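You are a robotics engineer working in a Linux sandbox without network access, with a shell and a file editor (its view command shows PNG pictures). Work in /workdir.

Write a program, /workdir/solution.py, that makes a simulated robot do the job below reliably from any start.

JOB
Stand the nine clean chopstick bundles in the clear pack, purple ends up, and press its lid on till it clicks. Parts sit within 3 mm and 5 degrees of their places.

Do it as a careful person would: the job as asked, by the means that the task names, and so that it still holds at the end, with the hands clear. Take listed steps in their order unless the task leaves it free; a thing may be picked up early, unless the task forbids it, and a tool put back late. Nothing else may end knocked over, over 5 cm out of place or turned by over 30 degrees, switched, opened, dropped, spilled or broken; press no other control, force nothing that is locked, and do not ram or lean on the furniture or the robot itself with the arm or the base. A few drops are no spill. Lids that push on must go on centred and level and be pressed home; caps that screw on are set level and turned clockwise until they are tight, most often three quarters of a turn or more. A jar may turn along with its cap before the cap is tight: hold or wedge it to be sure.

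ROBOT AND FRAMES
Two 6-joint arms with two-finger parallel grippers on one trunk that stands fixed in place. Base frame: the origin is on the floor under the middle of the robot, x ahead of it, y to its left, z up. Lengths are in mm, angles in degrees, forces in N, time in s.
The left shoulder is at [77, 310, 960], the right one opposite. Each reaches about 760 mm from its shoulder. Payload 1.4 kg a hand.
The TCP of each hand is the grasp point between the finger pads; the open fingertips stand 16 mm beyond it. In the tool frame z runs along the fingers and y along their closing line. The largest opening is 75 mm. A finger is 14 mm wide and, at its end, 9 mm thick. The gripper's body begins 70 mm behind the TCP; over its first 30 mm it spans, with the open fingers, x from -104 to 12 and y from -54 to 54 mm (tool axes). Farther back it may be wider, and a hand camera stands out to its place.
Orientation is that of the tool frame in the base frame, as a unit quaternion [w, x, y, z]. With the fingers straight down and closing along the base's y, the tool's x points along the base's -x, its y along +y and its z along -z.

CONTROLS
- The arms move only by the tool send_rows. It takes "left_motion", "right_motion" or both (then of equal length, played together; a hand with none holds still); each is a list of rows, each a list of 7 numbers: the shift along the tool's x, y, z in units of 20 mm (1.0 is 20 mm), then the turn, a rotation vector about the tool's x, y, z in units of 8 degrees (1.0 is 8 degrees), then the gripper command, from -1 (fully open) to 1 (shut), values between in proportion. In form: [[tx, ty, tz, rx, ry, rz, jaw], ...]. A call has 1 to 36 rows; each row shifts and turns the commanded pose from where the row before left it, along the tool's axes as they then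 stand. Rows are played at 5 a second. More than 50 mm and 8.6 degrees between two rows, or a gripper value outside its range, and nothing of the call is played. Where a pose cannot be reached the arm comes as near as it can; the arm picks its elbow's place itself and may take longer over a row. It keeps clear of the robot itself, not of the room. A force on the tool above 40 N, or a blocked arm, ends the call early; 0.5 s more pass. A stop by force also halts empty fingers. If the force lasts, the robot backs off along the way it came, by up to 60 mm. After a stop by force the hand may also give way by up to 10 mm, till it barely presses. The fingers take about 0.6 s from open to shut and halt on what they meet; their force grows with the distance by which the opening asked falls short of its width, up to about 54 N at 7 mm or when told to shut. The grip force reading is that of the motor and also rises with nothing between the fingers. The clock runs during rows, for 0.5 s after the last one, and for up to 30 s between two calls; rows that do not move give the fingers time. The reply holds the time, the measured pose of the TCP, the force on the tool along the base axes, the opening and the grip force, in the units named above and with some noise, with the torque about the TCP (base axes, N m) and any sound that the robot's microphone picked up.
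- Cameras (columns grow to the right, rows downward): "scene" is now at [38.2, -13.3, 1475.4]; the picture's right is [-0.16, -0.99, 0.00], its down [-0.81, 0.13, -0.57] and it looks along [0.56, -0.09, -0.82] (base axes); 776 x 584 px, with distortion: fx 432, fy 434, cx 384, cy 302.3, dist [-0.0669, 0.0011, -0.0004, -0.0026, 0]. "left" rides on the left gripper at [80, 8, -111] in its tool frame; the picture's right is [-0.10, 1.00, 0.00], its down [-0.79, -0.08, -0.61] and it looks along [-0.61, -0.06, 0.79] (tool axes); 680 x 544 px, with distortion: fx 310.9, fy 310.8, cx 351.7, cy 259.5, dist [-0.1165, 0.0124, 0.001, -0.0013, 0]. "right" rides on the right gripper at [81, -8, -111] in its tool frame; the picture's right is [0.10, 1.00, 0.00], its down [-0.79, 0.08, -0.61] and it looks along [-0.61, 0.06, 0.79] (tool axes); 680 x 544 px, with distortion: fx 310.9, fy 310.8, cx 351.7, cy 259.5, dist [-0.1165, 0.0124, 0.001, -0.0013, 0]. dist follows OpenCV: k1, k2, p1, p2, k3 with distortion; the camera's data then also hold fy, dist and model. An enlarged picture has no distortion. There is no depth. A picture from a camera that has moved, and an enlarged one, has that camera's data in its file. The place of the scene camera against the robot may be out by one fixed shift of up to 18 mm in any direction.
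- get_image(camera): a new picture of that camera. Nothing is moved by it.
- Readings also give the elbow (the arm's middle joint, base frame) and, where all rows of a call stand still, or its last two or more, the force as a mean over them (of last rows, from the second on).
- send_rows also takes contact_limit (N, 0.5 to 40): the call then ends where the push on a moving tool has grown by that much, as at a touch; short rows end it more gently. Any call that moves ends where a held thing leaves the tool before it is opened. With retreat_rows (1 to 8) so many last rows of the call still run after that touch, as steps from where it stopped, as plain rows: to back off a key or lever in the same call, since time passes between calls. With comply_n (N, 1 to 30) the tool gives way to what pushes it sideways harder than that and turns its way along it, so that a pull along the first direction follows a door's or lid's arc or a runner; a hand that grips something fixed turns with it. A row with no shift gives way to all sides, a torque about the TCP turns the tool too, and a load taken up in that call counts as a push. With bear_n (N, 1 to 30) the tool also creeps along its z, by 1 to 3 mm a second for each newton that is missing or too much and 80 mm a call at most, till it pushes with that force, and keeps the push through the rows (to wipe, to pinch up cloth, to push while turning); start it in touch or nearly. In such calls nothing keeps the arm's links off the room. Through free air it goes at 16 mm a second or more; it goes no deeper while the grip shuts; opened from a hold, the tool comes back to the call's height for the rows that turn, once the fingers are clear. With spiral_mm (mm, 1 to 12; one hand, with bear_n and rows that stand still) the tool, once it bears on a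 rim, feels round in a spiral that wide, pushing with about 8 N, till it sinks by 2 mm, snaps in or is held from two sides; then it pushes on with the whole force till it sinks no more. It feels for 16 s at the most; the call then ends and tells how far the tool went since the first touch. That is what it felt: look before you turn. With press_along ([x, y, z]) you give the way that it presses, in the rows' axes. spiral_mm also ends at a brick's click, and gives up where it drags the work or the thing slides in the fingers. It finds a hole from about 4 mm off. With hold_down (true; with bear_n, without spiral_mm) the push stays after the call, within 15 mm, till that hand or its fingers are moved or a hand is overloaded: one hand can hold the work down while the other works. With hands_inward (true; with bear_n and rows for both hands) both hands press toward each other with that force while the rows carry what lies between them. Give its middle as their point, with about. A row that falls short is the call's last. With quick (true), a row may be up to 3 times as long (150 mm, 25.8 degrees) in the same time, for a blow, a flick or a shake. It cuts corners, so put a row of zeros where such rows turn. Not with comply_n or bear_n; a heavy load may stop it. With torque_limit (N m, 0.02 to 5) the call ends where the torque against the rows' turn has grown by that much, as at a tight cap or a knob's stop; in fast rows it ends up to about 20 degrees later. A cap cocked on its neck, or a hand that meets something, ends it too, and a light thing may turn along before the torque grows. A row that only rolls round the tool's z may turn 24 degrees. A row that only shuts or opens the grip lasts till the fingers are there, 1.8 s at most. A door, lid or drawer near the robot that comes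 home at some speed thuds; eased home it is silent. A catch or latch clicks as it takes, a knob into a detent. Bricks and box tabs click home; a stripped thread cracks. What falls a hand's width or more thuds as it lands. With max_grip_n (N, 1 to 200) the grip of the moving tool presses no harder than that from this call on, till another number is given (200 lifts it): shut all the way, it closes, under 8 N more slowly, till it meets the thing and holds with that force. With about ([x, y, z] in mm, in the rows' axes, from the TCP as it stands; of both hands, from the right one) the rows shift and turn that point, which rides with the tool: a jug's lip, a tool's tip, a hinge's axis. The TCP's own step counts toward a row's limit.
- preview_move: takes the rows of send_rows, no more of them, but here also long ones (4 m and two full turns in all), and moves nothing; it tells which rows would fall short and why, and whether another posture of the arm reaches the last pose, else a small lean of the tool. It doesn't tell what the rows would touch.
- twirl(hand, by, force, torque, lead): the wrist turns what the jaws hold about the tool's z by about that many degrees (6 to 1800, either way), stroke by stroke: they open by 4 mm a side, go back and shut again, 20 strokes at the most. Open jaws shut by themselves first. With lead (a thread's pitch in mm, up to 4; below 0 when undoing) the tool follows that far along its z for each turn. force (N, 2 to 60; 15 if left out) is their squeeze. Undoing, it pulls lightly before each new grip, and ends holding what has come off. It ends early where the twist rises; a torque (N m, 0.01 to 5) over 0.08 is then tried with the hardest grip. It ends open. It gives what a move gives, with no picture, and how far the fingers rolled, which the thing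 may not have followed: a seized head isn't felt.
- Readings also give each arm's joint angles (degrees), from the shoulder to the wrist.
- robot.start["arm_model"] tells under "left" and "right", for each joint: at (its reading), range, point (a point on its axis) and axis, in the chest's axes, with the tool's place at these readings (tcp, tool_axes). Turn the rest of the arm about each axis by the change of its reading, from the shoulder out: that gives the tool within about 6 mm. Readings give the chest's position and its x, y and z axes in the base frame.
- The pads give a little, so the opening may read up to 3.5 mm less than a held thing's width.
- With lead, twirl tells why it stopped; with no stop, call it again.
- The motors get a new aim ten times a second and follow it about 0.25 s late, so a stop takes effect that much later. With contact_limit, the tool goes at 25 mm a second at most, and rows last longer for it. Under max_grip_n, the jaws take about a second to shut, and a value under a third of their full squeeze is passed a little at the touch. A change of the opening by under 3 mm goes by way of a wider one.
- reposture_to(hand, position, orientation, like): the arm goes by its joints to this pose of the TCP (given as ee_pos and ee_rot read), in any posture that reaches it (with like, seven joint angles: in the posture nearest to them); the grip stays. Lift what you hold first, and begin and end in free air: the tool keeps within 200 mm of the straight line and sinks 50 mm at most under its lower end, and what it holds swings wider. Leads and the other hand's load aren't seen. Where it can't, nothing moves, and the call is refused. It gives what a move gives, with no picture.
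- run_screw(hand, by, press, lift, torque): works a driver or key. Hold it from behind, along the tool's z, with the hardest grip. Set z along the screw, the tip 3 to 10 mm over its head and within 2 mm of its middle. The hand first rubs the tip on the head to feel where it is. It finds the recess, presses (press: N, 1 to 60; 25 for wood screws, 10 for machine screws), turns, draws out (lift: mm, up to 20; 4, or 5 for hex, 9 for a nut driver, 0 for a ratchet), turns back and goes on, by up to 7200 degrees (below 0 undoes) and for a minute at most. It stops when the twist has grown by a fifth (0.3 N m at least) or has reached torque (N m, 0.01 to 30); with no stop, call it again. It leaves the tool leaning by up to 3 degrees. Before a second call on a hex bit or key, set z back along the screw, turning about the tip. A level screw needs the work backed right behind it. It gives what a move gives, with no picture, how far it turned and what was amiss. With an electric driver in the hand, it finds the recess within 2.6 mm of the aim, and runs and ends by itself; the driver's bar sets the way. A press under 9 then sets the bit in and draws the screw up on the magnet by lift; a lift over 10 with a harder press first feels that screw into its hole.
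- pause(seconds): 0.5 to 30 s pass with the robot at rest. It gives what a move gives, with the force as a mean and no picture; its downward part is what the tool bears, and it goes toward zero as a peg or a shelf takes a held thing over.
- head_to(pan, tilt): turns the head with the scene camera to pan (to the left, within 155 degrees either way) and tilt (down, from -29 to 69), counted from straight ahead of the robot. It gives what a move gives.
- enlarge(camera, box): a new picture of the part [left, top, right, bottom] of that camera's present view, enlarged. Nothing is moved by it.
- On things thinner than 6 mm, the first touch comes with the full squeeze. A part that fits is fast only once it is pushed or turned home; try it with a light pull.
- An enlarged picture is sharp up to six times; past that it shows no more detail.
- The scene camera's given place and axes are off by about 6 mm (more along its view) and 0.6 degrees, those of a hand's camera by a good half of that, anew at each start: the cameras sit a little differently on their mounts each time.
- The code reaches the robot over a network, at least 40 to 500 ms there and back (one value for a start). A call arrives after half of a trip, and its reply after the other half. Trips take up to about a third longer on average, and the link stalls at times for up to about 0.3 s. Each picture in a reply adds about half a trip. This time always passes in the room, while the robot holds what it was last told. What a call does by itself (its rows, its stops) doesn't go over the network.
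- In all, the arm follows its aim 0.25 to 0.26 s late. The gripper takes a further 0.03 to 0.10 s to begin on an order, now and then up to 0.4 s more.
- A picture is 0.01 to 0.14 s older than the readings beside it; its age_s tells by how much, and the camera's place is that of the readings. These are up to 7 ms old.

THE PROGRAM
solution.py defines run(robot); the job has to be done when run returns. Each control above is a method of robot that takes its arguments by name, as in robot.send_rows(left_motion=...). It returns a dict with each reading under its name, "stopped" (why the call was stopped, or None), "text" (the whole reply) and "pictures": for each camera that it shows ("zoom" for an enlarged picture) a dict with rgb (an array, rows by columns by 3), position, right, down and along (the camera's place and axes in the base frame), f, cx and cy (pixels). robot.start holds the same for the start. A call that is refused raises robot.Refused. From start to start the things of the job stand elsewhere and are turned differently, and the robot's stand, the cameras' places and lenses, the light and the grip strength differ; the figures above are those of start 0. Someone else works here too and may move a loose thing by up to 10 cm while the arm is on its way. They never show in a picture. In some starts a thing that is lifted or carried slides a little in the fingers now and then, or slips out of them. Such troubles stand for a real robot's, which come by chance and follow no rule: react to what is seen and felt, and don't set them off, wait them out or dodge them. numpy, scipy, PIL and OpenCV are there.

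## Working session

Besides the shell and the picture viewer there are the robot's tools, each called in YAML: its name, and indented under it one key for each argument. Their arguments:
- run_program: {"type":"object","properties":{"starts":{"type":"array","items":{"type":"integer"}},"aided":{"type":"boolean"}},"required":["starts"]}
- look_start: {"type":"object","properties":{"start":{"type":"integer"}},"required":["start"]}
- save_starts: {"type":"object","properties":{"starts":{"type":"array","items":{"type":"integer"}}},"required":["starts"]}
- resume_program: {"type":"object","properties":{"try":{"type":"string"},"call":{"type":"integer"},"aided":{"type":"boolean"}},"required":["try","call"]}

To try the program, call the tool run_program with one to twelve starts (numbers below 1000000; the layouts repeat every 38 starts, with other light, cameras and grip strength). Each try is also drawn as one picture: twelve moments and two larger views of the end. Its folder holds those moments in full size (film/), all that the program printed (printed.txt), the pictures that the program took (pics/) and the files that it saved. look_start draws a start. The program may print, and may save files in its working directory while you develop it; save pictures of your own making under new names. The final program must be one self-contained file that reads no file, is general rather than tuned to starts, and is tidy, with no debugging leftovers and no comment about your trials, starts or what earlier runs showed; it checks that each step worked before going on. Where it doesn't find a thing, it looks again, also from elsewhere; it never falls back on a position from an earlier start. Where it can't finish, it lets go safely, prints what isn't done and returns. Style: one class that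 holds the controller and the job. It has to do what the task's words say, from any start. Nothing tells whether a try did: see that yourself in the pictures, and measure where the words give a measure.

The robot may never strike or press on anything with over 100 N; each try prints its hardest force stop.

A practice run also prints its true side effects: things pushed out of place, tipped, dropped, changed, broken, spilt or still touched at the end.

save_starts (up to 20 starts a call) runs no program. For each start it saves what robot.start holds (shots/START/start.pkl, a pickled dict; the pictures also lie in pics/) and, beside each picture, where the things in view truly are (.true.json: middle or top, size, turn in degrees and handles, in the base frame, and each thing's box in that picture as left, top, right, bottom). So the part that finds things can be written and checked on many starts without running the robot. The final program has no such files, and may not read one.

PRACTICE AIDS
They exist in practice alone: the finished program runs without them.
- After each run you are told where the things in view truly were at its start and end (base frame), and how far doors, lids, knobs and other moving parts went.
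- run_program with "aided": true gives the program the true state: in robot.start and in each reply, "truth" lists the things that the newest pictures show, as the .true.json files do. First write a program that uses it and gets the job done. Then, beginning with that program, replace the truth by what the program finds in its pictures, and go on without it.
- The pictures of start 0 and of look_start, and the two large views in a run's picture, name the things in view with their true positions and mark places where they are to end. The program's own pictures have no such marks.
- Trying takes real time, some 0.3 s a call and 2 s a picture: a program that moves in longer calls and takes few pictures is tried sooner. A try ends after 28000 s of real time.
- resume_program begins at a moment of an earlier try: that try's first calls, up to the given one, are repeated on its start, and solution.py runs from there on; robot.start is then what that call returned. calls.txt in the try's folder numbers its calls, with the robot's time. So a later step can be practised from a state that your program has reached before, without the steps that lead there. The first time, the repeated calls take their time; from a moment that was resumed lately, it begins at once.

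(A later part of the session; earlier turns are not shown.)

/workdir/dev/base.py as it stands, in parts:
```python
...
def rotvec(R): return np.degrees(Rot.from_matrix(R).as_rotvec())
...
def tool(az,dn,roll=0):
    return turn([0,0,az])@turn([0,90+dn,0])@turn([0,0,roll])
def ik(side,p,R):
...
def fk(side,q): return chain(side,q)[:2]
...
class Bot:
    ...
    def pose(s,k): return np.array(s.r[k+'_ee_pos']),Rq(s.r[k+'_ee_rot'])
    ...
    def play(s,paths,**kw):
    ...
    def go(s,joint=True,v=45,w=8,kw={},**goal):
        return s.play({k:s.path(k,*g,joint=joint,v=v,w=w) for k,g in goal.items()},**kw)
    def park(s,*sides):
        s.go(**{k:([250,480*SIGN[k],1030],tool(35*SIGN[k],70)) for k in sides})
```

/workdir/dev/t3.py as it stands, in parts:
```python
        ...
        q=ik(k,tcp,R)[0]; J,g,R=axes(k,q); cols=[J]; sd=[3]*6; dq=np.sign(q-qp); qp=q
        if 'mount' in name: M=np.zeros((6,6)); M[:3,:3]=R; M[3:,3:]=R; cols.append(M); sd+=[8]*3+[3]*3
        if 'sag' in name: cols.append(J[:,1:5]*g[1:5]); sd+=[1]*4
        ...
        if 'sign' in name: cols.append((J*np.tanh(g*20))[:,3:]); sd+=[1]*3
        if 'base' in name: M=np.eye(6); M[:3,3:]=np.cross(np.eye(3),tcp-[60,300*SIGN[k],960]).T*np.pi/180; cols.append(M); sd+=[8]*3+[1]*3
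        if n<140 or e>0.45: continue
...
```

```bash
cd /workdir/dev; sed -i "s/^for name in .*/for name in ('off+mount+base','off+mount+sag+base+dir','off+mount+sag+base+dir+sign'):/; s/,th if name in.*/,'\\\\n       ',' '.join('%.2f'%a+(' |' if i in(5,11,15,21) else '') for i,a in enumerate(th)))/; s/sd+=\[8\]\*3+\[3\]\*3/sd+=[3]*3+[.5]*3/; s/sd+=\[8\]\*3+\[1\]\*3/sd+=[8]*3+[2]*3/" t3.py; python3 t3.py
```

```text
off+mount+base
   0 l 21 [0.75, 0.92, 0.43, 0.14, 0.1, 0.16] 
        0.25 0.19 -0.12 -0.35 -1.05 1.44 | 2.99 3.27 -2.96 -0.03 -0.38 -0.03 | -3.84 -0.68 -2.40 0.31 | -0.72 0.11
   0 r 20 [0.51, 0.74, 0.54, 0.11, 0.11, 0.15] 
        -0.41 1.00 -0.07 -3.43 1.81 1.46 | -4.99 -0.71 -1.08 -0.57 0.22 0.06 | -14.87 -2.44 -2.61 -0.33 | -1.33 -0.18
   2 l 19 [0.52, 0.83, 0.67, 0.11, 0.06, 0.16] 
        0.37 0.21 -0.18 1.51 -1.61 2.54 | 2.14 1.79 -3.09 -0.41 0.13 0.03 | 5.13 -1.67 -4.64 0.22 | -0.71 0.16
   2 r 19 [0.46, 0.77, 0.57, 0.1, 0.11, 0.11] 
        -0.23 0.05 0.25 -0.04 0.92 0.69 | 2.45 -0.79 -9.52 0.32 0.16 0.04 | -0.52 -0.54 -5.51 -0.26 | -0.71 -0.10
   10 l 20 [0.6, 0.84, 0.65, 0.12, 0.1, 0.15] 
        -0.04 0.17 -0.05 0.33 -0.05 -0.40 | 3.63 -1.88 1.52 0.04 0.38 0.03 | 0.22 1.36 -3.51 0.23 | -0.70 -0.02
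   10 r 20 [0.52, 0.79, 0.55, 0.1, 0.09, 0.14] 
        -0.05 0.46 0.38 -0.22 0.08 0.05 | -4.39 4.32 1.60 -0.18 -0.01 -0.09 | 0.01 0.20 -4.43 -0.24 | -0.94 -0.02
   14 l 22 [0.71, 0.93, 0.61, 0.12, 0.08, 0.12] 
        -0.17 0.11 -0.35 2.07 0.50 3.91 | 0.30 0.66 -1.25 -0.26 0.31 0.09 | 6.26 -3.03 -4.29 0.26 | -0.40 -0.07
   14 r 21 [0.51, 0.7, 0.4, 0.13, 0.11, 0.13] 
        0.19 0.66 0.26 1.52 -1.94 -0.37 | 0.18 -2.59 -1.10 -0.15 -0.31 0.04 | 7.13 3.72 -4.01 -0.07 | -0.90 0.09
off+mount+sag+base+dir
   0 l 21 [0.53, 0.72, 0.27, 0.1, 0.09, 0.14] 
        0.30 0.09 0.34 -0.82 -1.08 1.51 | 2.91 3.06 -2.45 -0.05 -0.38 -0.02 | 0.05 0.01 0.31 0.83 | -0.10 -0.03 -0.03 -0.02 -0.02 -0.08 | -3.76 -1.03 -0.62 0.09 -1.03 0.13
   0 r 20 [0.35, 0.38, 0.49, 0.08, 0.11, 0.1] 
        -0.33 0.91 -0.29 -3.55 1.68 1.54 | -4.68 -0.66 1.26 -0.56 0.28 0.06 | 0.03 0.07 0.18 0.70 | -0.12 0.00 -0.01 -0.01 -0.07 -0.07 | -14.92 -2.93 -0.39 -0.14 -1.46 -0.15
   2 l 19 [0.31, 0.51, 0.24, 0.06, 0.05, 0.09] 
        0.45 0.34 -1.32 1.36 -1.69 2.65 | 1.78 1.67 -2.21 -0.48 0.11 0.04 | 0.05 0.24 0.22 0.81 | -0.14 -0.04 -0.01 0.01 -0.04 -0.07 | 4.26 -1.75 -3.45 -0.01 -1.03 0.20
   2 r 19 [0.29, 0.39, 0.47, 0.06, 0.07, 0.06] 
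        -0.14 0.01 0.27 -0.31 0.80 0.79 | 2.70 -0.69 -6.36 0.33 0.24 0.04 | 0.04 0.03 0.31 1.23 | -0.12 -0.04 -0.03 -0.01 -0.05 -0.06 | -0.91 -1.24 -2.08 -0.04 -0.92 -0.06
   10 l 20 [0.49, 0.62, 0.44, 0.11, 0.07, 0.12] 
        -0.00 0.36 -0.32 0.19 -0.09 -0.34 | 3.55 -1.91 1.67 0.02 0.38 0.03 | 0.04 0.08 0.13 0.85 | -0.13 -0.02 -0.00 -0.01 -0.03 -0.05 | 0.04 1.24 -2.99 0.01 -1.06 -0.00
   10 r 20 [0.27, 0.4, 0.47, 0.06, 0.08, 0.1] 
        0.03 0.35 0.68 -0.43 -0.03 0.13 | -4.05 4.36 3.72 -0.18 0.05 -0.09 | 0.03 -0.02 0.22 0.91 | -0.12 -0.03 -0.02 -0.01 -0.05 -0.04 | 0.05 -0.27 -2.10 -0.05 -1.11 0.01
   14 l 22 [0.58, 0.59, 0.5, 0.1, 0.08, 0.09] 
        -0.16 -0.11 0.03 1.72 0.47 3.94 | 0.01 0.40 -0.65 -0.30 0.33 0.10 | 0.05 0.01 0.19 0.63 | -0.10 -0.04 -0.01 -0.00 -0.04 -0.05 | 6.56 -3.02 -3.03 0.06 -0.67 -0.07
   14 r 21 [0.28, 0.35, 0.33, 0.06, 0.06, 0.04] 
        0.29 0.52 -0.40 1.51 -2.10 -0.29 | 0.52 -2.54 2.32 -0.12 -0.23 0.05 | 0.05 0.12 0.30 1.02 | -0.13 -0.03 0.00 -0.01 -0.07 -0.04 | 6.73 3.08 -1.46 0.18 -1.07 0.13
off+mount+sag+base+dir+sign
   0 l 21 [0.54, 0.68, 0.28, 0.1, 0.09, 0.14] 
        0.29 0.11 0.50 -0.83 -1.10 1.51 | 2.92 3.09 -2.43 -0.06 -0.39 -0.02 | 0.05 -0.02 0.33 0.44 | -0.10 -0.03 -0.03 -0.02 -0.02 -0.06 | -0.00 0.09 0.07 -3.61 -1.09 -0.58 0.05 -1.10 0.13
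   0 r 20 [0.36, 0.37, 0.49, 0.08, 0.1, 0.1] 
        -0.34 0.92 -0.25 -3.59 1.68 1.54 | -4.67 -0.65 1.14 -0.57 0.28 0.06 | 0.03 0.06 0.13 0.58 | -0.12 0.01 -0.01 -0.02 -0.07 -0.06 | 0.04 0.01 0.08 -14.93 -2.91 -0.39 -0.16 -1.45 -0.15
   2 l 19 [0.31, 0.47, 0.25, 0.07, 0.05, 0.08] 
        0.44 0.37 -1.09 1.30 -1.72 2.65 | 1.82 1.70 -2.15 -0.49 0.11 0.04 | 0.05 0.20 0.22 0.43 | -0.14 -0.04 -0.00 0.01 -0.04 -0.05 | 0.05 0.09 0.13 4.45 -1.79 -3.38 -0.05 -1.11 0.20
   2 r 19 [0.3, 0.39, 0.47, 0.06, 0.07, 0.06] 
        -0.15 0.02 0.31 -0.31 0.81 0.79 | 2.72 -0.69 -6.34 0.33 0.24 0.04 | 0.03 0.03 0.33 1.04 | -0.12 -0.04 -0.03 -0.01 -0.04 -0.06 | -0.01 0.03 0.00 -0.92 -1.24 -2.05 -0.04 -0.92 -0.07
   10 l 20 [0.48, 0.59, 0.44, 0.12, 0.07, 0.11] 
        -0.01 0.39 -0.18 0.12 -0.12 -0.34 | 3.56 -1.88 1.62 0.01 0.36 0.03 | 0.04 0.05 0.10 0.46 | -0.13 -0.02 -0.00 -0.01 -0.03 -0.01 | 0.09 0.09 0.17 0.25 1.14 -3.07 -0.03 -1.14 -0.00
   10 r 20 [0.27, 0.39, 0.46, 0.06, 0.07, 0.1] 
        0.03 0.36 0.76 -0.52 -0.02 0.13 | -4.03 4.39 3.67 -0.19 0.05 -0.09 | 0.03 -0.03 0.16 0.53 | -0.13 -0.03 -0.02 -0.02 -0.04 -0.03 | 0.08 0.05 0.07 0.04 -0.29 -1.98 -0.07 -1.11 0.01
   14 l 22 [0.52, 0.55, 0.5, 0.1, 0.09, 0.09] 
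        -0.17 -0.06 0.20 1.63 0.43 3.93 | 0.02 0.46 -0.65 -0.31 0.32 0.10 | 0.06 -0.01 0.19 0.04 | -0.11 -0.04 -0.00 -0.00 -0.05 -0.02 | 0.10 0.14 0.11 6.83 -3.05 -3.07 0.01 -0.78 -0.08
   14 r 21 [0.27, 0.34, 0.34, 0.05, 0.06, 0.04] 
        0.29 0.53 -0.32 1.41 -2.09 -0.29 | 0.53 -2.52 2.30 -0.13 -0.23 0.05 | 0.05 0.11 0.25 0.57 | -0.13 -0.03 0.00 -0.01 -0.07 -0.03 | 0.09 0.06 0.07 6.72 3.05 -1.31 0.17 -1.07 0.13
```

```bash
cd /workdir/dev; cat > exp_j.py <<'E'
def run(robot):
    b=Bot(robot); log=[]
    b.park('left','right')
    k='left'; p=np.array([435,-20,1110.]); R=tool(-90,10)
    b.go(left=(p,R)); q0=ik(k,p,R)[0]; print(q0)
    def step(dq,n=1,tag=''):
        b.play({k:[fk(k,q0+dq)]*n}); q=ik(k,*b.pose(k))[0]
        print(tag,' '.join('%5.2f'%a for a in dq),'|',' '.join('%5.2f'%a for a in q-q0),'|',np.array(b.r[k+'_wrist_force']))
    step(np.zeros(6)); step(np.zeros(6),8)
    for a in (.2,.4,.6,.8,1.,1.2,1.5,1.3,1.1,.9,.7,.5,.3,.1,-.1,-.3,-.6,-.4,-.2,0,.2,.4): step(np.ones(6)*a)
    for t in range(3):
        step(np.ones(6)*2*(-1)**t,1,'far')
        b.play({k:[fk(k,q0+a*np.ones(6)) for a in (0,0,.9,.9,-.7,-.7,.5,.5,-.4,-.4,.3,.3,-.2,-.2,0)]}); step(np.zeros(6),1,'dith')
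    for t in range(2):
        step(np.ones(6)*2*(-1)**t,1,'far'); step(np.zeros(6),1,'back'); step(np.zeros(6),1,'stay')
    b.go(left=(p,R))
    for i in range(8):
        b.go(joint=False,left=(p-[0,0,3*i+3],R)); P,Q=b.pose(k); print('down',P-b.cmd[k][0],rotvec(Q@R.T),np.array(b.r[k+'_wrist_force']))
E
cat base.py exp_j.py > ../solution.py
```

```text
(no output)
```

run_program:
  starts: [0,2]

```text
start 0: the program ran to its end; ended at 54 s after 50 calls; force stops 0; side effects: none; picture: runs/006_start0/film.png
truly, at the start (base frame, mm): chopstick bundle middle [479.0, 67.0, 752.0], turned -88.0 degrees; chopstick bundle middle [498.0, 123.0, 752.0], turned -91.0 degrees; chopstick bundle middle [476.0, 175.0, 752.0], turned -93.0 degrees; chopstick bundle middle [483.0, 236.0, 752.0], turned -91.0 degrees; chopstick bundle middle [465.0, 284.0, 752.0], turned -91.0 degrees; chopstick bundle middle [514.0, -170.0, 752.0], turned -86.0 degrees; chopstick bundle middle [497.0, -280.0, 752.0], turned -89.0 degrees; chopstick bundle middle [460.0, -338.0, 752.0], turned -91.0 degrees; chopstick bundle middle [549.0, -400.0, 752.0], turned -94.0 degrees; clear lid middle [590.0, -42.0, 822.0], turned -27.0 degrees; yellow chopstick rest middle [370.0, -505.0, 748.0], turned 5.0 degrees; scrap tray middle [385.0, 545.0, 752.0], turned -90.0 degrees; blue chopstick rest middle [370.0, -575.0, 748.0], turned -6.0 degrees; thumb nut middle [510.0, 425.0, 747.0], turned -90.0 degrees; thumb nut middle [510.0, 475.0, 747.0], turned -90.0 degrees; element cover middle [470.0, 600.0, 747.0], turned -90.0 degrees
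truly, at the end (base frame, mm): chopstick bundle middle [479.0, 67.0, 752.0], turned -88.0 degrees; chopstick bundle middle [498.0, 123.0, 752.0], turned -91.0 degrees; chopstick bundle middle [476.0, 175.0, 752.0], turned -93.0 degrees; chopstick bundle middle [483.0, 236.0, 752.0], turned -91.0 degrees; chopstick bundle middle [465.0, 284.0, 752.0], turned -91.0 degrees; chopstick bundle middle [514.0, -170.0, 752.0], turned -86.0 degrees; chopstick bundle middle [497.0, -280.0, 752.0], turned -89.0 degrees; chopstick bundle middle [460.0, -338.0, 752.0], turned -91.0 degrees; chopstick bundle middle [549.0, -400.0, 752.0], turned -94.0 degrees; clear lid middle [590.0, -42.0, 822.0], turned -27.0 degrees; clear pack middle [435.0, -50.0, 818.0], turned -90.0 degrees; yellow chopstick rest middle [370.0, -505.0, 748.0], turned 5.0 degrees; blue chopstick rest middle [370.0, -575.0, 748.0], turned -6.0 degrees; spoilt bundle middle [483.0, -224.0, 752.0], turned -89.0 degrees; green chopstick middle [550.0, -489.0, 758.0], turned 0.0 degrees; red chopstick middle [550.0, -517.0, 758.0], turned 0.0 degrees
  0.88  0.09  1.38  0.52  0.77 | [1.2 0.5 0.3]
  0.10  0.10  0.10  0.10  0.10  0.10 |  0.29  0.77  0.18  0.84  0.51  0.36 | [-0.3  0.7  0. ]
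 -0.10 -0.10 -0.10 -0.10 -0.10 -0.10 |  0.20  0.58  0.18 -0.17 -0.05 -0.13 | [-0.3  0.2 -0.5]
 -0.30 -0.30 -0.30 -0.30 -0.30 -0.30 | -0.07  0.29  0.31 -0.42  0.06 -0.30 | [-0.2 -0.1  0.1]
 -0.60 -0.60 -0.60 -0.60 -0.60 -0.60 | -0.35  0.01 -0.23  0.04 -0.33 -0.11 | [0.4 0.2 0. ]
 -0.40 -0.40 -0.40 -0.40 -0.40 -0.40 | -0.43 -0.09 -0.05 -0.94 -0.28 -0.95 | [ 0.3 -1.1  0.3]
 -0.20 -0.20 -0.20 -0.20 -0.20 -0.20 | -0.25 -0.08 -0.11 -0.62 -0.27 -0.45 | [ 0.  -0.4 -0.1]
  0.00  0.00  0.00  0.00  0.00  0.00 | -0.15  0.00 -0.29  0.12 -0.02  0.23 | [-0.3 -0.7  0.6]
  0.20  0.20  0.20  0.20  0.20  0.20 | -0.09 -0.01 -0.16  0.39  0.02  0.31 | [ 0.1 -0.2 -0.5]
  0.40  0.40  0.40  0.40  0.40  0.40 |  0.17  0.05 -0.05  0.88 -0.07  0.37 | [-0.6 -0.5  0.1]
far  2.00  2.00  2.00  2.00  2.00  2.00 |  1.68  1.00  2.49  1.56  1.74  1.37 | [-1.2  0.6 -0.4]
dith  0.00  0.00  0.00  0.00  0.00  0.00 | -0.09 -0.09  0.59 -0.56 -0.29 -0.15 | [-0.6 -0.1  0.1]
far -2.00 -2.00 -2.00 -2.00 -2.00 -2.00 | -1.62 -1.06 -1.56 -1.77 -1.95 -1.81 | [ 0.1  0.6 -0.3]
dith  0.00  0.00  0.00  0.00  0.00  0.00 | -0.08  0.15  0.51 -0.03 -0.10 -0.00 | [-0.5 -0.3 -0.5]
far  2.00  2.00  2.00  2.00  2.00  2.00 |  1.61  1.13  1.76  1.24  1.64  1.27 | [0.2 0.6 0.9]
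dith  0.00  0.00  0.00  0.00  0.00  0.00 |  0.22 -0.19  0.30 -0.39 -0.22 -0.16 | [ 0.   0.6 -0.2]
far  2.00  2.00  2.00  2.00  2.00  2.00 |  1.92  1.33  1.68  1.65  1.41  1.70 | [ 0.5 -0.3  1.7]
back  0.00  0.00  0.00  0.00  0.00  0.00 |  0.14  0.94  0.37  0.58  0.40  0.21 | [-0.1 -0.9 -1.2]
stay  0.00  0.00  0.00  0.00  0.00  0.00 |  0.15  1.00  0.10  0.94  0.37  0.41 | [ 0.6 -0.2 -0.7]
far -2.00 -2.00 -2.00 -2.00 -2.00 -2.00 | -1.80 -1.69 -0.83 -2.63 -1.54 -2.15 | [ 0.6 -0.2  0. ]
back  0.00  0.00  0.00  0.00  0.00  0.00 | -0.09 -0.96 -0.09 -0.33 -0.58 -0.02 | [ 0.3 -0.1  0.3]
stay  0.00  0.00  0.00  0.00  0.00  0.00 | -0.10 -1.02  0.03 -0.49 -0.47 -0.24 | [-0.3  0.4 -0.3]
down [-4.   0.3  7.3] [-0.4 -0.5 -0.4] [-1.  -1.2 -0.1]
down [-3.9  0.5  7.1] [-0.4 -0.3 -0.4] [-1.5  0.5  0. ]
down [-4.4 -0.7  6.5] [-0.3 -0.2 -0.5] [-1.4  0.  -0.2]
down [-3.2 -0.1  6.5] [-0.3 -0.4 -0.4] [-0.3 -0.3  0.6]
down [-3.1  0.   7.4] [-0.3 -0.4 -0.4] [0.3 0.  0.2]
down [-3.4  0.2  7.2] [-0.4 -0.3 -0.4] [ 0.  -0.4  0.5]
down [-3.2 -0.6  7.1] [-0.4 -0.5 -0.4] [0.7 0.3 0.3]
down [-3.  -0.3  6.6] [-0.3 -0.3 -0.3] [-0.7  0.5  0.2]

start 2: the program ran to its end; ended at 53 s after 50 calls; force stops 0; side effects: none; picture: runs/006_start2/film.png
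truly, at the start (base frame, mm): chopstick bundle middle [546.0, 103.0, 752.0], turned -87.0 degrees; chopstick bundle middle [518.0, 173.0, 752.0], turned -94.0 degrees; chopstick bundle middle [533.0, 232.0, 752.0], turned -92.0 degrees; chopstick bundle middle [500.0, 297.0, 752.0], turned -91.0 degrees; chopstick bundle middle [480.0, 348.0, 752.0], turned -89.0 degrees; chopstick bundle middle [446.0, -110.0, 752.0], turned -93.0 degrees; chopstick bundle middle [518.0, -234.0, 752.0], turned -88.0 degrees; chopstick bundle middle [482.0, -283.0, 752.0], turned -90.0 degrees; chopstick bundle middle [503.0, -376.0, 752.0], turned -86.0 degrees; clear lid middle [593.0, 11.0, 822.0], turned 86.0 degrees; yellow chopstick rest middle [370.0, -455.0, 748.0], turned 5.0 degrees; blue chopstick rest middle [370.0, -525.0, 748.0], turned -6.0 degrees; scrap tray middle [385.0, 595.0, 752.0], turned -90.0 degrees; thumb nut middle [510.0, 475.0, 747.0], turned -90.0 degrees; thumb nut middle [510.0, 525.0, 747.0], turned -90.0 degrees; element cover middle [470.0, 650.0, 747.0], turned -90.0 degrees
truly, at the end (base frame, mm): chopstick bundle middle [546.0, 103.0, 752.0], turned -87.0 degrees; chopstick bundle middle [518.0, 173.0, 752.0], turned -94.0 degrees; chopstick bundle middle [533.0, 232.0, 752.0], turned -92.0 degrees; chopstick bundle middle [500.0, 297.0, 752.0], turned -91.0 degrees; chopstick bundle middle [480.0, 348.0, 752.0], turned -89.0 degrees; chopstick bundle middle [446.0, -110.0, 752.0], turned -93.0 degrees; chopstick bundle middle [518.0, -234.0, 752.0], turned -88.0 degrees; chopstick bundle middle [482.0, -283.0, 752.0], turned -90.0 degrees; chopstick bundle middle [503.0, -376.0, 752.0], turned -86.0 degrees; clear lid middle [593.0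, 11.0, 822.0], turned 86.0 degrees; clear pack middle [435.0, 0.0, 818.0], turned -90.0 degrees; yellow chopstick rest middle [370.0, -455.0, 748.0], turned 5.0 degrees; blue chopstick rest middle [370.0, -525.0, 748.0], turned -6.0 degrees; spoilt bundle middle [483.0, -174.0, 752.0], turned -89.0 degrees; red chopstick middle [550.0, -467.0, 758.0], turned 0.0 degrees; black chopstick middle [550.0, -495.0, 758.0], turned 0.0 degrees
  0.67  0.51  0.67  0.57 | [-0.2  0.5 -1.2]
  0.10  0.10  0.10  0.10  0.10  0.10 |  0.31  0.93  0.42  0.36  0.42  0.47 | [ 1.3 -0.2 -0.2]
 -0.10 -0.10 -0.10 -0.10 -0.10 -0.10 |  0.15  0.54  0.41 -0.27  0.32 -0.14 | [-0.6 -0.3 -0.1]
 -0.30 -0.30 -0.30 -0.30 -0.30 -0.30 | -0.05  0.52  0.28 -0.40 -0.17 -0.08 | [-1.1 -0.1 -1.2]
 -0.60 -0.60 -0.60 -0.60 -0.60 -0.60 | -0.38  0.33 -0.31 -0.03 -0.34 -0.02 | [ 0.3 -0.3 -0.8]
 -0.40 -0.40 -0.40 -0.40 -0.40 -0.40 | -0.33  0.27 -0.16 -0.34 -0.27 -0.51 | [ 0.9 -0.7 -0.4]
 -0.20 -0.20 -0.20 -0.20 -0.20 -0.20 | -0.20  0.20  0.04 -0.02 -0.28 -0.14 | [ 0.2  0.2 -0.4]
  0.00  0.00  0.00  0.00  0.00  0.00 | -0.12  0.34 -0.27  0.36 -0.20  0.05 | [-0.2  0.   0.3]
  0.20  0.20  0.20  0.20  0.20  0.20 | -0.02  0.27  0.23 -0.18 -0.08 -0.05 | [-1.   0.   0.4]
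  0.40  0.40  0.40  0.40  0.40  0.40 |  0.22  0.24  0.29  0.54  0.04  0.54 | [-1.1 -0.3  0. ]
far  2.00  2.00  2.00  2.00  2.00  2.00 |  1.82  1.62  1.42  2.29  1.45  2.12 | [-0.1 -0.1  0.2]
dith  0.00  0.00  0.00  0.00  0.00  0.00 |  0.10  0.59 -0.16 -0.20 -0.15 -0.05 | [ 0.3  0.1 -0.7]
far -2.00 -2.00 -2.00 -2.00 -2.00 -2.00 | -1.81 -1.41 -0.72 -2.32 -1.72 -2.19 | [-0.2  0.4  0.9]
dith  0.00  0.00  0.00  0.00  0.00  0.00 |  0.08  0.26  0.20 -0.06 -0.17  0.05 | [ 0.1 -0.2  0.1]
far  2.00  2.00  2.00  2.00  2.00  2.00 |  1.72  1.48  1.29  2.34  1.65  2.01 | [-0.4 -0.1 -0.1]
dith  0.00  0.00  0.00  0.00  0.00  0.00 | -0.09  0.47 -0.07  0.54  0.03  0.45 | [-0.2  0.4  0. ]
far  2.00  2.00  2.00  2.00  2.00  2.00 |  1.82  1.30  1.76  1.37  1.78  1.50 | [0.2 0.5 0.1]
back  0.00  0.00  0.00  0.00  0.00  0.00 |  0.34  1.25  0.22  0.82  0.28  0.73 | [-1.   0.3 -0.2]
stay  0.00  0.00  0.00  0.00  0.00  0.00 |  0.32  1.24  0.22  0.82  0.30  0.71 | [ 0.  -0.1 -0.9]
far -2.00 -2.00 -2.00 -2.00 -2.00 -2.00 | -1.79 -1.15 -1.81 -1.11 -1.60 -1.45 | [ 0.4  0.  -0.4]
back  0.00  0.00  0.00  0.00  0.00  0.00 | -0.13 -0.48 -0.54 -0.54 -0.71 -0.41 | [-0.3  0.6  0.8]
stay  0.00  0.00  0.00  0.00  0.00  0.00 | -0.10 -0.47 -0.53 -0.53 -0.74 -0.38 | [-0.2  0.7  0.9]
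down [-3.1 -0.6  6.5] [-0.5 -0.3 -0.7] [-0.6 -0.2  1. ]
down [-3.3 -0.5  7.2] [-0.5 -0.3 -0.7] [-0.4  0.2  0.6]
down [-3.4 -0.4  6.2] [-0.5 -0.3 -0.6] [ 0.5  0.5 -0.8]
down [-2.6 -0.7  5.3] [-0.5 -0.2 -0.5] [-0.3  0.6 -0.5]
down [-2.9 -0.5  4.9] [-0.4 -0.2 -0.6] [0.7 0.9 1. ]
down [-2.8 -0.6  4. ] [-0.4 -0.1 -0.5] [ 0.  -0.2  0.1]
down [-2.5 -0.6  4.9] [-0.5 -0.2 -0.6] [0.3 0.  0.6]
down [-2.7 -0.5  5.1] [-0.5 -0.2 -0.6] [ 0.8 -0.2  1.2]
```

```bash
cd /workdir; cat runs/006*/printed.txt
```

```text
[-23.6  15.2  89.2   9.4 -64.5  21.7]
  0.00  0.00  0.00  0.00  0.00  0.00 |  0.17 -0.56 -0.10  0.98  0.23  0.06 | [-0.7 -0.1 -0.5]
  0.00  0.00  0.00  0.00  0.00  0.00 |  0.17 -0.56 -0.13  1.00  0.23  0.06 | [-1.   0.2 -0.2]
  0.20  0.20  0.20  0.20  0.20  0.20 |  0.25 -0.28 -0.00  0.12  0.45 -0.17 | [-1.7  0.1  0.2]
  0.40  0.40  0.40  0.40  0.40  0.40 |  0.32 -0.24  0.04  0.73  0.44  0.54 | [-0.2  0.5  0.5]
  0.60  0.60  0.60  0.60  0.60  0.60 |  0.33 -0.12  0.26  0.83  0.60  0.70 | [-0.8  0.7  0.6]
  0.80  0.80  0.80  0.80  0.80  0.80 |  0.52  0.13  0.33  0.90  0.63  0.78 | [ 0.4 -0.3  0.6]
  1.00  1.00  1.00  1.00  1.00  1.00 |  0.78  0.34  0.78  0.71  0.76  0.76 | [-1.4  0.1 -1.4]
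  1.20  1.20  1.20  1.20  1.20  1.20 |  0.94  0.60  0.86  1.18  1.09  1.15 | [-0.3  0.5  0.7]
  1.50  1.50  1.50  1.50  1.50  1.50 |  1.30  1.04  1.01  1.46  0.97  1.24 | [-0.3 -1.7  0.4]
  1.30  1.30  1.30  1.30  1.30  1.30 |  1.25  0.95  1.17  1.08  1.16  0.99 | [-0.1 -0.2  0.4]
  1.10  1.10  1.10  1.10  1.10  1.10 |  1.13  0.94  1.11  0.94  1.20  0.96 | [-0.8  0.7  0.5]
  0.90  0.90  0.90  0.90  0.90  0.90 |  1.02  0.91  0.79  1.73  1.03  1.36 | [-0.7  0.  -0.6]
  0.70  0.70  0.70  0.70  0.70  0.70 |  0.94  0.98  0.50  1.74  0.96  1.17 | [-0.6  0.8 -0.7]
  0.50  0.50  0.50  0.50  0.50  0.50 |  0.68  0.96  0.65  1.00  0.83  0.79 | [0.2 0.1 0.6]
  0.30  0.30  0.30  0.30  0.30  0.30 |  0.48  0.88  0.09  1.38  0.52  0.77 | [1.2 0.5 0.3]
  0.10  0.10  0.10  0.10  0.10  0.10 |  0.29  0.77  0.18  0.84  0.51  0.36 | [-0.3  0.7  0. ]
 -0.10 -0.10 -0.10 -0.10 -0.10 -0.10 |  0.20  0.58  0.18 -0.17 -0.05 -0.13 | [-0.3  0.2 -0.5]
 -0.30 -0.30 -0.30 -0.30 -0.30 -0.30 | -0.07  0.29  0.31 -0.42  0.06 -0.30 | [-0.2 -0.1  0.1]
 -0.60 -0.60 -0.60 -0.60 -0.60 -0.60 | -0.35  0.01 -0.23  0.04 -0.33 -0.11 | [0.4 0.2 0. ]
 -0.40 -0.40 -0.40 -0.40 -0.40 -0.40 | -0.43 -0.09 -0.05 -0.94 -0.28 -0.95 | [ 0.3 -1.1  0.3]
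 -0.20 -0.20 -0.20 -0.20 -0.20 -0.20 | -0.25 -0.08 -0.11 -0.62 -0.27 -0.45 | [ 0.  -0.4 -0.1]
  0.00  0.00  0.00  0.00  0.00  0.00 | -0.15  0.00 -0.29  0.12 -0.02  0.23 | [-0.3 -0.7  0.6]
  0.20  0.20  0.20  0.20  0.20  0.20 | -0.09 -0.01 -0.16  0.39  0.02  0.31 | [ 0.1 -0.2 -0.5]
  0.40  0.40  0.40  0.40  0.40  0.40 |  0.17  0.05 -0.05  0.88 -0.07  0.37 | [-0.6 -0.5  0.1]
far  2.00  2.00  2.00  2.00  2.00  2.00 |  1.68  1.00  2.49  1.56  1.74  1.37 | [-1.2  0.6 -0.4]
dith  0.00  0.00  0.00  0.00  0.00  0.00 | -0.09 -0.09  0.59 -0.56 -0.29 -0.15 | [-0.6 -0.1  0.1]
far -2.00 -2.00 -2.00 -2.00 -2.00 -2.00 | -1.62 -1.06 -1.56 -1.77 -1.95 -1.81 | [ 0.1  0.6 -0.3]
dith  0.00  0.00  0.00  0.00  0.00  0.00 | -0.08  0.15  0.51 -0.03 -0.10 -0.00 | [-0.5 -0.3 -0.5]
far  2.00  2.00  2.00  2.00  2.00  2.00 |  1.61  1.13  1.76  1.24  1.64  1.27 | [0.2 0.6 0.9]
dith  0.00  0.00  0.00  0.00  0.00  0.00 |  0.22 -0.19  0.30 -0.39 -0.22 -0.16 | [ 0.   0.6 -0.2]
far  2.00  2.00  2.00  2.00  2.00  2.00 |  1.92  1.33  1.68  1.65  1.41  1.70 | [ 0.5 -0.3  1.7]
back  0.00  0.00  0.00  0.00  0.00  0.00 |  0.14  0.94  0.37  0.58  0.40  0.21 | [-0.1 -0.9 -1.2]
stay  0.00  0.00  0.00  0.00  0.00  0.00 |  0.15  1.00  0.10  0.94  0.37  0.41 | [ 0.6 -0.2 -0.7]
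far -2.00 -2.00 -2.00 -2.00 -2.00 -2.00 | -1.80 -1.69 -0.83 -2.63 -1.54 -2.15 | [ 0.6 -0.2  0. ]
back  0.00  0.00  0.00  0.00  0.00  0.00 | -0.09 -0.96 -0.09 -0.33 -0.58 -0.02 | [ 0.3 -0.1  0.3]
stay  0.00  0.00  0.00  0.00  0.00  0.00 | -0.10 -1.02  0.03 -0.49 -0.47 -0.24 | [-0.3  0.4 -0.3]
down [-4.   0.3  7.3] [-0.4 -0.5 -0.4] [-1.  -1.2 -0.1]
down [-3.9  0.5  7.1] [-0.4 -0.3 -0.4] [-1.5  0.5  0. ]
down [-4.4 -0.7  6.5] [-0.3 -0.2 -0.5] [-1.4  0.  -0.2]
down [-3.2 -0.1  6.5] [-0.3 -0.4 -0.4] [-0.3 -0.3  0.6]
down [-3.1  0.   7.4] [-0.3 -0.4 -0.4] [0.3 0.  0.2]
down [-3.4  0.2  7.2] [-0.4 -0.3 -0.4] [ 0.  -0.4  0.5]
down [-3.2 -0.6  7.1] [-0.4 -0.5 -0.4] [0.7 0.3 0.3]
down [-3.  -0.3  6.6] [-0.3 -0.3 -0.3] [-0.7  0.5  0.2]
[-23.6  15.2  89.2   9.4 -64.5  21.7]
  0.00  0.00  0.00  0.00  0.00  0.00 |  0.14 -0.57  0.63  0.14  0.51 -0.37 | [-1.4  0.6 -1.1]
  0.00  0.00  0.00  0.00  0.00  0.00 |  0.12 -0.57  0.60  0.15  0.53 -0.39 | [ 0.3  0.  -0.5]
  0.20  0.20  0.20  0.20  0.20  0.20 |  0.30 -0.26  0.45  0.46  0.48  0.01 | [-0.5  0.1 -0.8]
  0.40  0.40  0.40  0.40  0.40  0.40 |  0.35 -0.15  0.54  0.65  0.37  0.38 | [-1.2  0.  -0.8]
  0.60  0.60  0.60  0.60  0.60  0.60 |  0.45  0.28  0.34  0.92  0.45  0.49 | [ 0.3 -0.7  0.8]
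  0.80  0.80  0.80  0.80  0.80  0.80 |  0.57  0.35  0.37  0.99  0.59  0.65 | [ 0.7 -0.7  1.1]
  1.00  1.00  1.00  1.00  1.00  1.00 |  0.82  0.61  0.86  1.51  0.75  1.25 | [0.7 0.6 1.1]
  1.20  1.20  1.20  1.20  1.20  1.20 |  0.97  0.85  0.91  1.33  0.80  1.31 | [ 0.   0.3 -0.5]
  1.50  1.50  1.50  1.50  1.50  1.50 |  1.25  1.23  1.03  1.91  1.14  1.72 | [ 0.5  0.1 -0.3]
  1.30  1.30  1.30  1.30  1.30  1.30 |  1.20  1.18  1.23  1.47  1.16  1.55 | [ 0.2 -0.1  1.5]
  1.10  1.10  1.10  1.10  1.10  1.10 |  1.06  1.16  1.13  1.64  1.25  1.53 | [ 1.1  0.1 -0.3]
  0.90  0.90  0.90  0.90  0.90  0.90 |  1.00  1.21  1.09  0.88  0.99  1.03 | [-0.1 -0.5 -0.3]
  0.70  0.70  0.70  0.70  0.70  0.70 |  1.01  1.23  0.98  0.98  0.99  1.04 | [-0.7 -0.4  0.1]
  0.50  0.50  0.50  0.50  0.50  0.50 |  0.74  1.09  1.05 -0.03  1.06  0.54 | [1.1 0.9 0.1]
  0.30  0.30  0.30  0.30  0.30  0.30 |  0.49  1.15  0.67  0.51  0.67  0.57 | [-0.2  0.5 -1.2]
  0.10  0.10  0.10  0.10  0.10  0.10 |  0.31  0.93  0.42  0.36  0.42  0.47 | [ 1.3 -0.2 -0.2]
 -0.10 -0.10 -0.10 -0.10 -0.10 -0.10 |  0.15  0.54  0.41 -0.27  0.32 -0.14 | [-0.6 -0.3 -0.1]
 -0.30 -0.30 -0.30 -0.30 -0.30 -0.30 | -0.05  0.52  0.28 -0.40 -0.17 -0.08 | [-1.1 -0.1 -1.2]
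 -0.60 -0.60 -0.60 -0.60 -0.60 -0.60 | -0.38  0.33 -0.31 -0.03 -0.34 -0.02 | [ 0.3 -0.3 -0.8]
 -0.40 -0.40 -0.40 -0.40 -0.40 -0.40 | -0.33  0.27 -0.16 -0.34 -0.27 -0.51 | [ 0.9 -0.7 -0.4]
 -0.20 -0.20 -0.20 -0.20 -0.20 -0.20 | -0.20  0.20  0.04 -0.02 -0.28 -0.14 | [ 0.2  0.2 -0.4]
  0.00  0.00  0.00  0.00  0.00  0.00 | -0.12  0.34 -0.27  0.36 -0.20  0.05 | [-0.2  0.   0.3]
  0.20  0.20  0.20  0.20  0.20  0.20 | -0.02  0.27  0.23 -0.18 -0.08 -0.05 | [-1.   0.   0.4]
  0.40  0.40  0.40  0.40  0.40  0.40 |  0.22  0.24  0.29  0.54  0.04  0.54 | [-1.1 -0.3  0. ]
far  2.00  2.00  2.00  2.00  2.00  2.00 |  1.82  1.62  1.42  2.29  1.45  2.12 | [-0.1 -0.1  0.2]
dith  0.00  0.00  0.00  0.00  0.00  0.00 |  0.10  0.59 -0.16 -0.20 -0.15 -0.05 | [ 0.3  0.1 -0.7]
far -2.00 -2.00 -2.00 -2.00 -2.00 -2.00 | -1.81 -1.41 -0.72 -2.32 -1.72 -2.19 | [-0.2  0.4  0.9]
dith  0.00  0.00  0.00  0.00  0.00  0.00 |  0.08  0.26  0.20 -0.06 -0.17  0.05 | [ 0.1 -0.2  0.1]
far  2.00  2.00  2.00  2.00  2.00  2.00 |  1.72  1.48  1.29  2.34  1.65  2.01 | [-0.4 -0.1 -0.1]
dith  0.00  0.00  0.00  0.00  0.00  0.00 | -0.09  0.47 -0.07  0.54  0.03  0.45 | [-0.2  0.4  0. ]
far  2.00  2.00  2.00  2.00  2.00  2.00 |  1.82  1.30  1.76  1.37  1.78  1.50 | [0.2 0.5 0.1]
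back  0.00  0.00  0.00  0.00  0.00  0.00 |  0.34  1.25  0.22  0.82  0.28  0.73 | [-1.   0.3 -0.2]
stay  0.00  0.00  0.00  0.00  0.00  0.00 |  0.32  1.24  0.22  0.82  0.30  0.71 | [ 0.  -0.1 -0.9]
far -2.00 -2.00 -2.00 -2.00 -2.00 -2.00 | -1.79 -1.15 -1.81 -1.11 -1.60 -1.45 | [ 0.4  0.  -0.4]
back  0.00  0.00  0.00  0.00  0.00  0.00 | -0.13 -0.48 -0.54 -0.54 -0.71 -0.41 | [-0.3  0.6  0.8]
stay  0.00  0.00  0.00  0.00  0.00  0.00 | -0.10 -0.47 -0.53 -0.53 -0.74 -0.38 | [-0.2  0.7  0.9]
down [-3.1 -0.6  6.5] [-0.5 -0.3 -0.7] [-0.6 -0.2  1. ]
down [-3.3 -0.5  7.2] [-0.5 -0.3 -0.7] [-0.4  0.2  0.6]
down [-3.4 -0.4  6.2] [-0.5 -0.3 -0.6] [ 0.5  0.5 -0.8]
down [-2.6 -0.7  5.3] [-0.5 -0.2 -0.5] [-0.3  0.6 -0.5]
down [-2.9 -0.5  4.9] [-0.4 -0.2 -0.6] [0.7 0.9 1. ]
down [-2.8 -0.6  4. ] [-0.4 -0.1 -0.5] [ 0.  -0.2  0.1]
down [-2.5 -0.6  4.9] [-0.5 -0.2 -0.6] [0.3 0.  0.6]
down [-2.7 -0.5  5.1] [-0.5 -0.2 -0.6] [ 0.8 -0.2  1.2]
```

```bash
cd /workdir && ls && ls dev && wc -l dev/*.py && cat dev/base.py
```

```text
dev
pics
runs
shots
solution.py
start0
base.py
boxcal.py
cal.pkl
exp_cal.py
exp_j.py
ik.py
kin.py
mont.py
t1.py
t2.py
t3.py
vis.py
   72 dev/base.py
   31 dev/boxcal.py
   24 dev/exp_cal.py
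   18 dev/exp_j.py
   48 dev/ik.py
   25 dev/kin.py
   14 dev/mont.py
   23 dev/t1.py
   33 dev/t2.py
   25 dev/t3.py
   75 dev/vis.py
  388 total
import numpy as np, cv2, pickle, time
from scipy.spatial.transform import Rotation as Rot
from scipy.optimize import least_squares
np.set_printoptions(precision=1,suppress=True,linewidth=200)
SIGN={'left':1.,'right':-1.}
FORE=np.hypot(245,60); FA=np.degrees(np.arctan2(60,245))
def turn(v): return Rot.from_rotvec(np.radians(v)).as_matrix()
def rotvec(R): return np.degrees(Rot.from_matrix(R).as_rotvec())
def unit(v): return np.asarray(v,float)/np.linalg.norm(v)
def frame(z,x):
    z=unit(z);x=unit(x-z*np.dot(x,z)); return np.c_[x,np.cross(z,x),z]
def tool(az,dn,roll=0):
    return turn([0,0,az])@turn([0,90+dn,0])@turn([0,0,roll])
def ik(side,p,R):
    W=np.asarray(p,float)-44*R[:,0]-166.3*R[:,2]
    d=W-[60,300*SIGN[side],960]
    az=np.arctan2(d[1],d[0]); e=np.array([np.cos(az),np.sin(az),0]); n=np.array([-e[1],e[0],0])
    z=R[:,2]; yaw=np.degrees(np.arcsin(np.clip(z@n,-1,1)))
    down=np.arctan2(-z[2],z@e)
    r=np.hypot(d[0],d[1])-20-74*np.cos(down); h=d[2]+74*np.sin(down)
    D=np.hypot(r,h); c=(D*D-264**2-FORE**2)/(2*264*FORE)
    bend=np.arccos(np.clip(c,-1,1))
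    sh=np.degrees(np.arctan2(r,h)-np.arctan2(FORE*np.sin(bend),264+FORE*np.cos(bend)))
    el=np.degrees(bend)+FA
    pitch=np.degrees(down)-(sh+el-90)
    x0=-(np.sin(down)*e+np.array([0,0,np.cos(down)])); y0=np.cross(z,x0)
    roll=np.degrees(np.arctan2(R[:,0]@y0,R[:,0]@x0))
    q=np.array([np.degrees(az),sh,el,pitch,yaw,roll])
    m=min(118-sh,sh+88,175-el,(264+FORE-D-4),88-abs(pitch),88-abs(yaw),118-abs(roll))
    return q,m
def chain(side,q):
    R=turn([0,0,q[0]]); p=np.array([60,300*SIGN[side],960.])+R@[20,0,0]; P=[p]
    R=R@turn([0,q[1],0]); p=p+R@[0,0,264]; P.append(p)
    R=R@turn([0,q[2]-90,0]); p=p+R@[245,0,60]; P.append(p)
    R=R@turn([0,q[3],0]); p=p+R@[74,0,0]; P.append(p)
    R=R@turn([0,0,q[4]])@turn([0,90,0])@turn([0,0,q[5]])
    return p+R@[44,0,166.3],R,np.array(P)
def fk(side,q): return chain(side,q)[:2]
def Rq(q): return Rot.from_quat(q,scalar_first=True).as_matrix()
class Bot:
    def __init__(s,robot):
        s.robot=robot; s.r=robot.start
        s.cmd={k:(np.array(s.r[k+'_ee_pos']),Rq(s.r[k+'_ee_rot'])) for k in SIGN}
        s.jaw={k:-1. for k in SIGN}
    def pose(s,k): return np.array(s.r[k+'_ee_pos']),Rq(s.r[k+'_ee_rot'])
    def path(s,k,p,R,joint=True,v=45,w=8):
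        p0,R0=s.cmd[k]; p=np.array(p,float)
        t=np.linspace(0,1,41)
        if joint:
            q0=ik(k,p0,R0)[0]; q1=ik(k,p,R)[0]; at=lambda u: fk(k,q0+(q1-q0)*u)
        else:
            rv=rotvec(R0.T@R); at=lambda u:(p0+(p-p0)*u,R0@turn(rv*u))
        P=[at(u) for u in t]
        c=np.r_[0,np.cumsum([max(np.linalg.norm(a[0]-b[0])/v,np.linalg.norm(rotvec(a[1].T@b[1]))/w)+1e-9 for a,b in zip(P,P[1:])])]
        n=int(np.ceil(c[-1]))
        return [at(u) for u in np.interp(np.arange(1,n+1)/n*c[-1],c,t)]
    def play(s,paths,**kw):
        n=max(map(len,paths.values()))
        for i in range(0,n,36):
            a={}
            for k,P in paths.items():
                P=(P+P[-1:]*n)[:n][i:i+36]; rows=[]
                for p,R in P:
                    p0,R0=s.cmd[k]; rows.append([*map(float,R0.T@(p-p0)/20),*map(float,rotvec(R0.T@R)/8),float(s.jaw[k])]); s.cmd[k]=(p,R)
                a[k+'_motion']=rows
            s.r=s.robot.send_rows(**a,**kw)
            if s.r['stopped']: print('STOP',s.r['stopped']); break
        return s.r
    def go(s,joint=True,v=45,w=8,kw={},**goal):
        return s.play({k:s.path(k,*g,joint=joint,v=v,w=w) for k,g in goal.items()},**kw)
    def park(s,*sides):
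        s.go(**{k:([250,480*SIGN[k],1030],tool(35*SIGN[k],70)) for k in sides})
```

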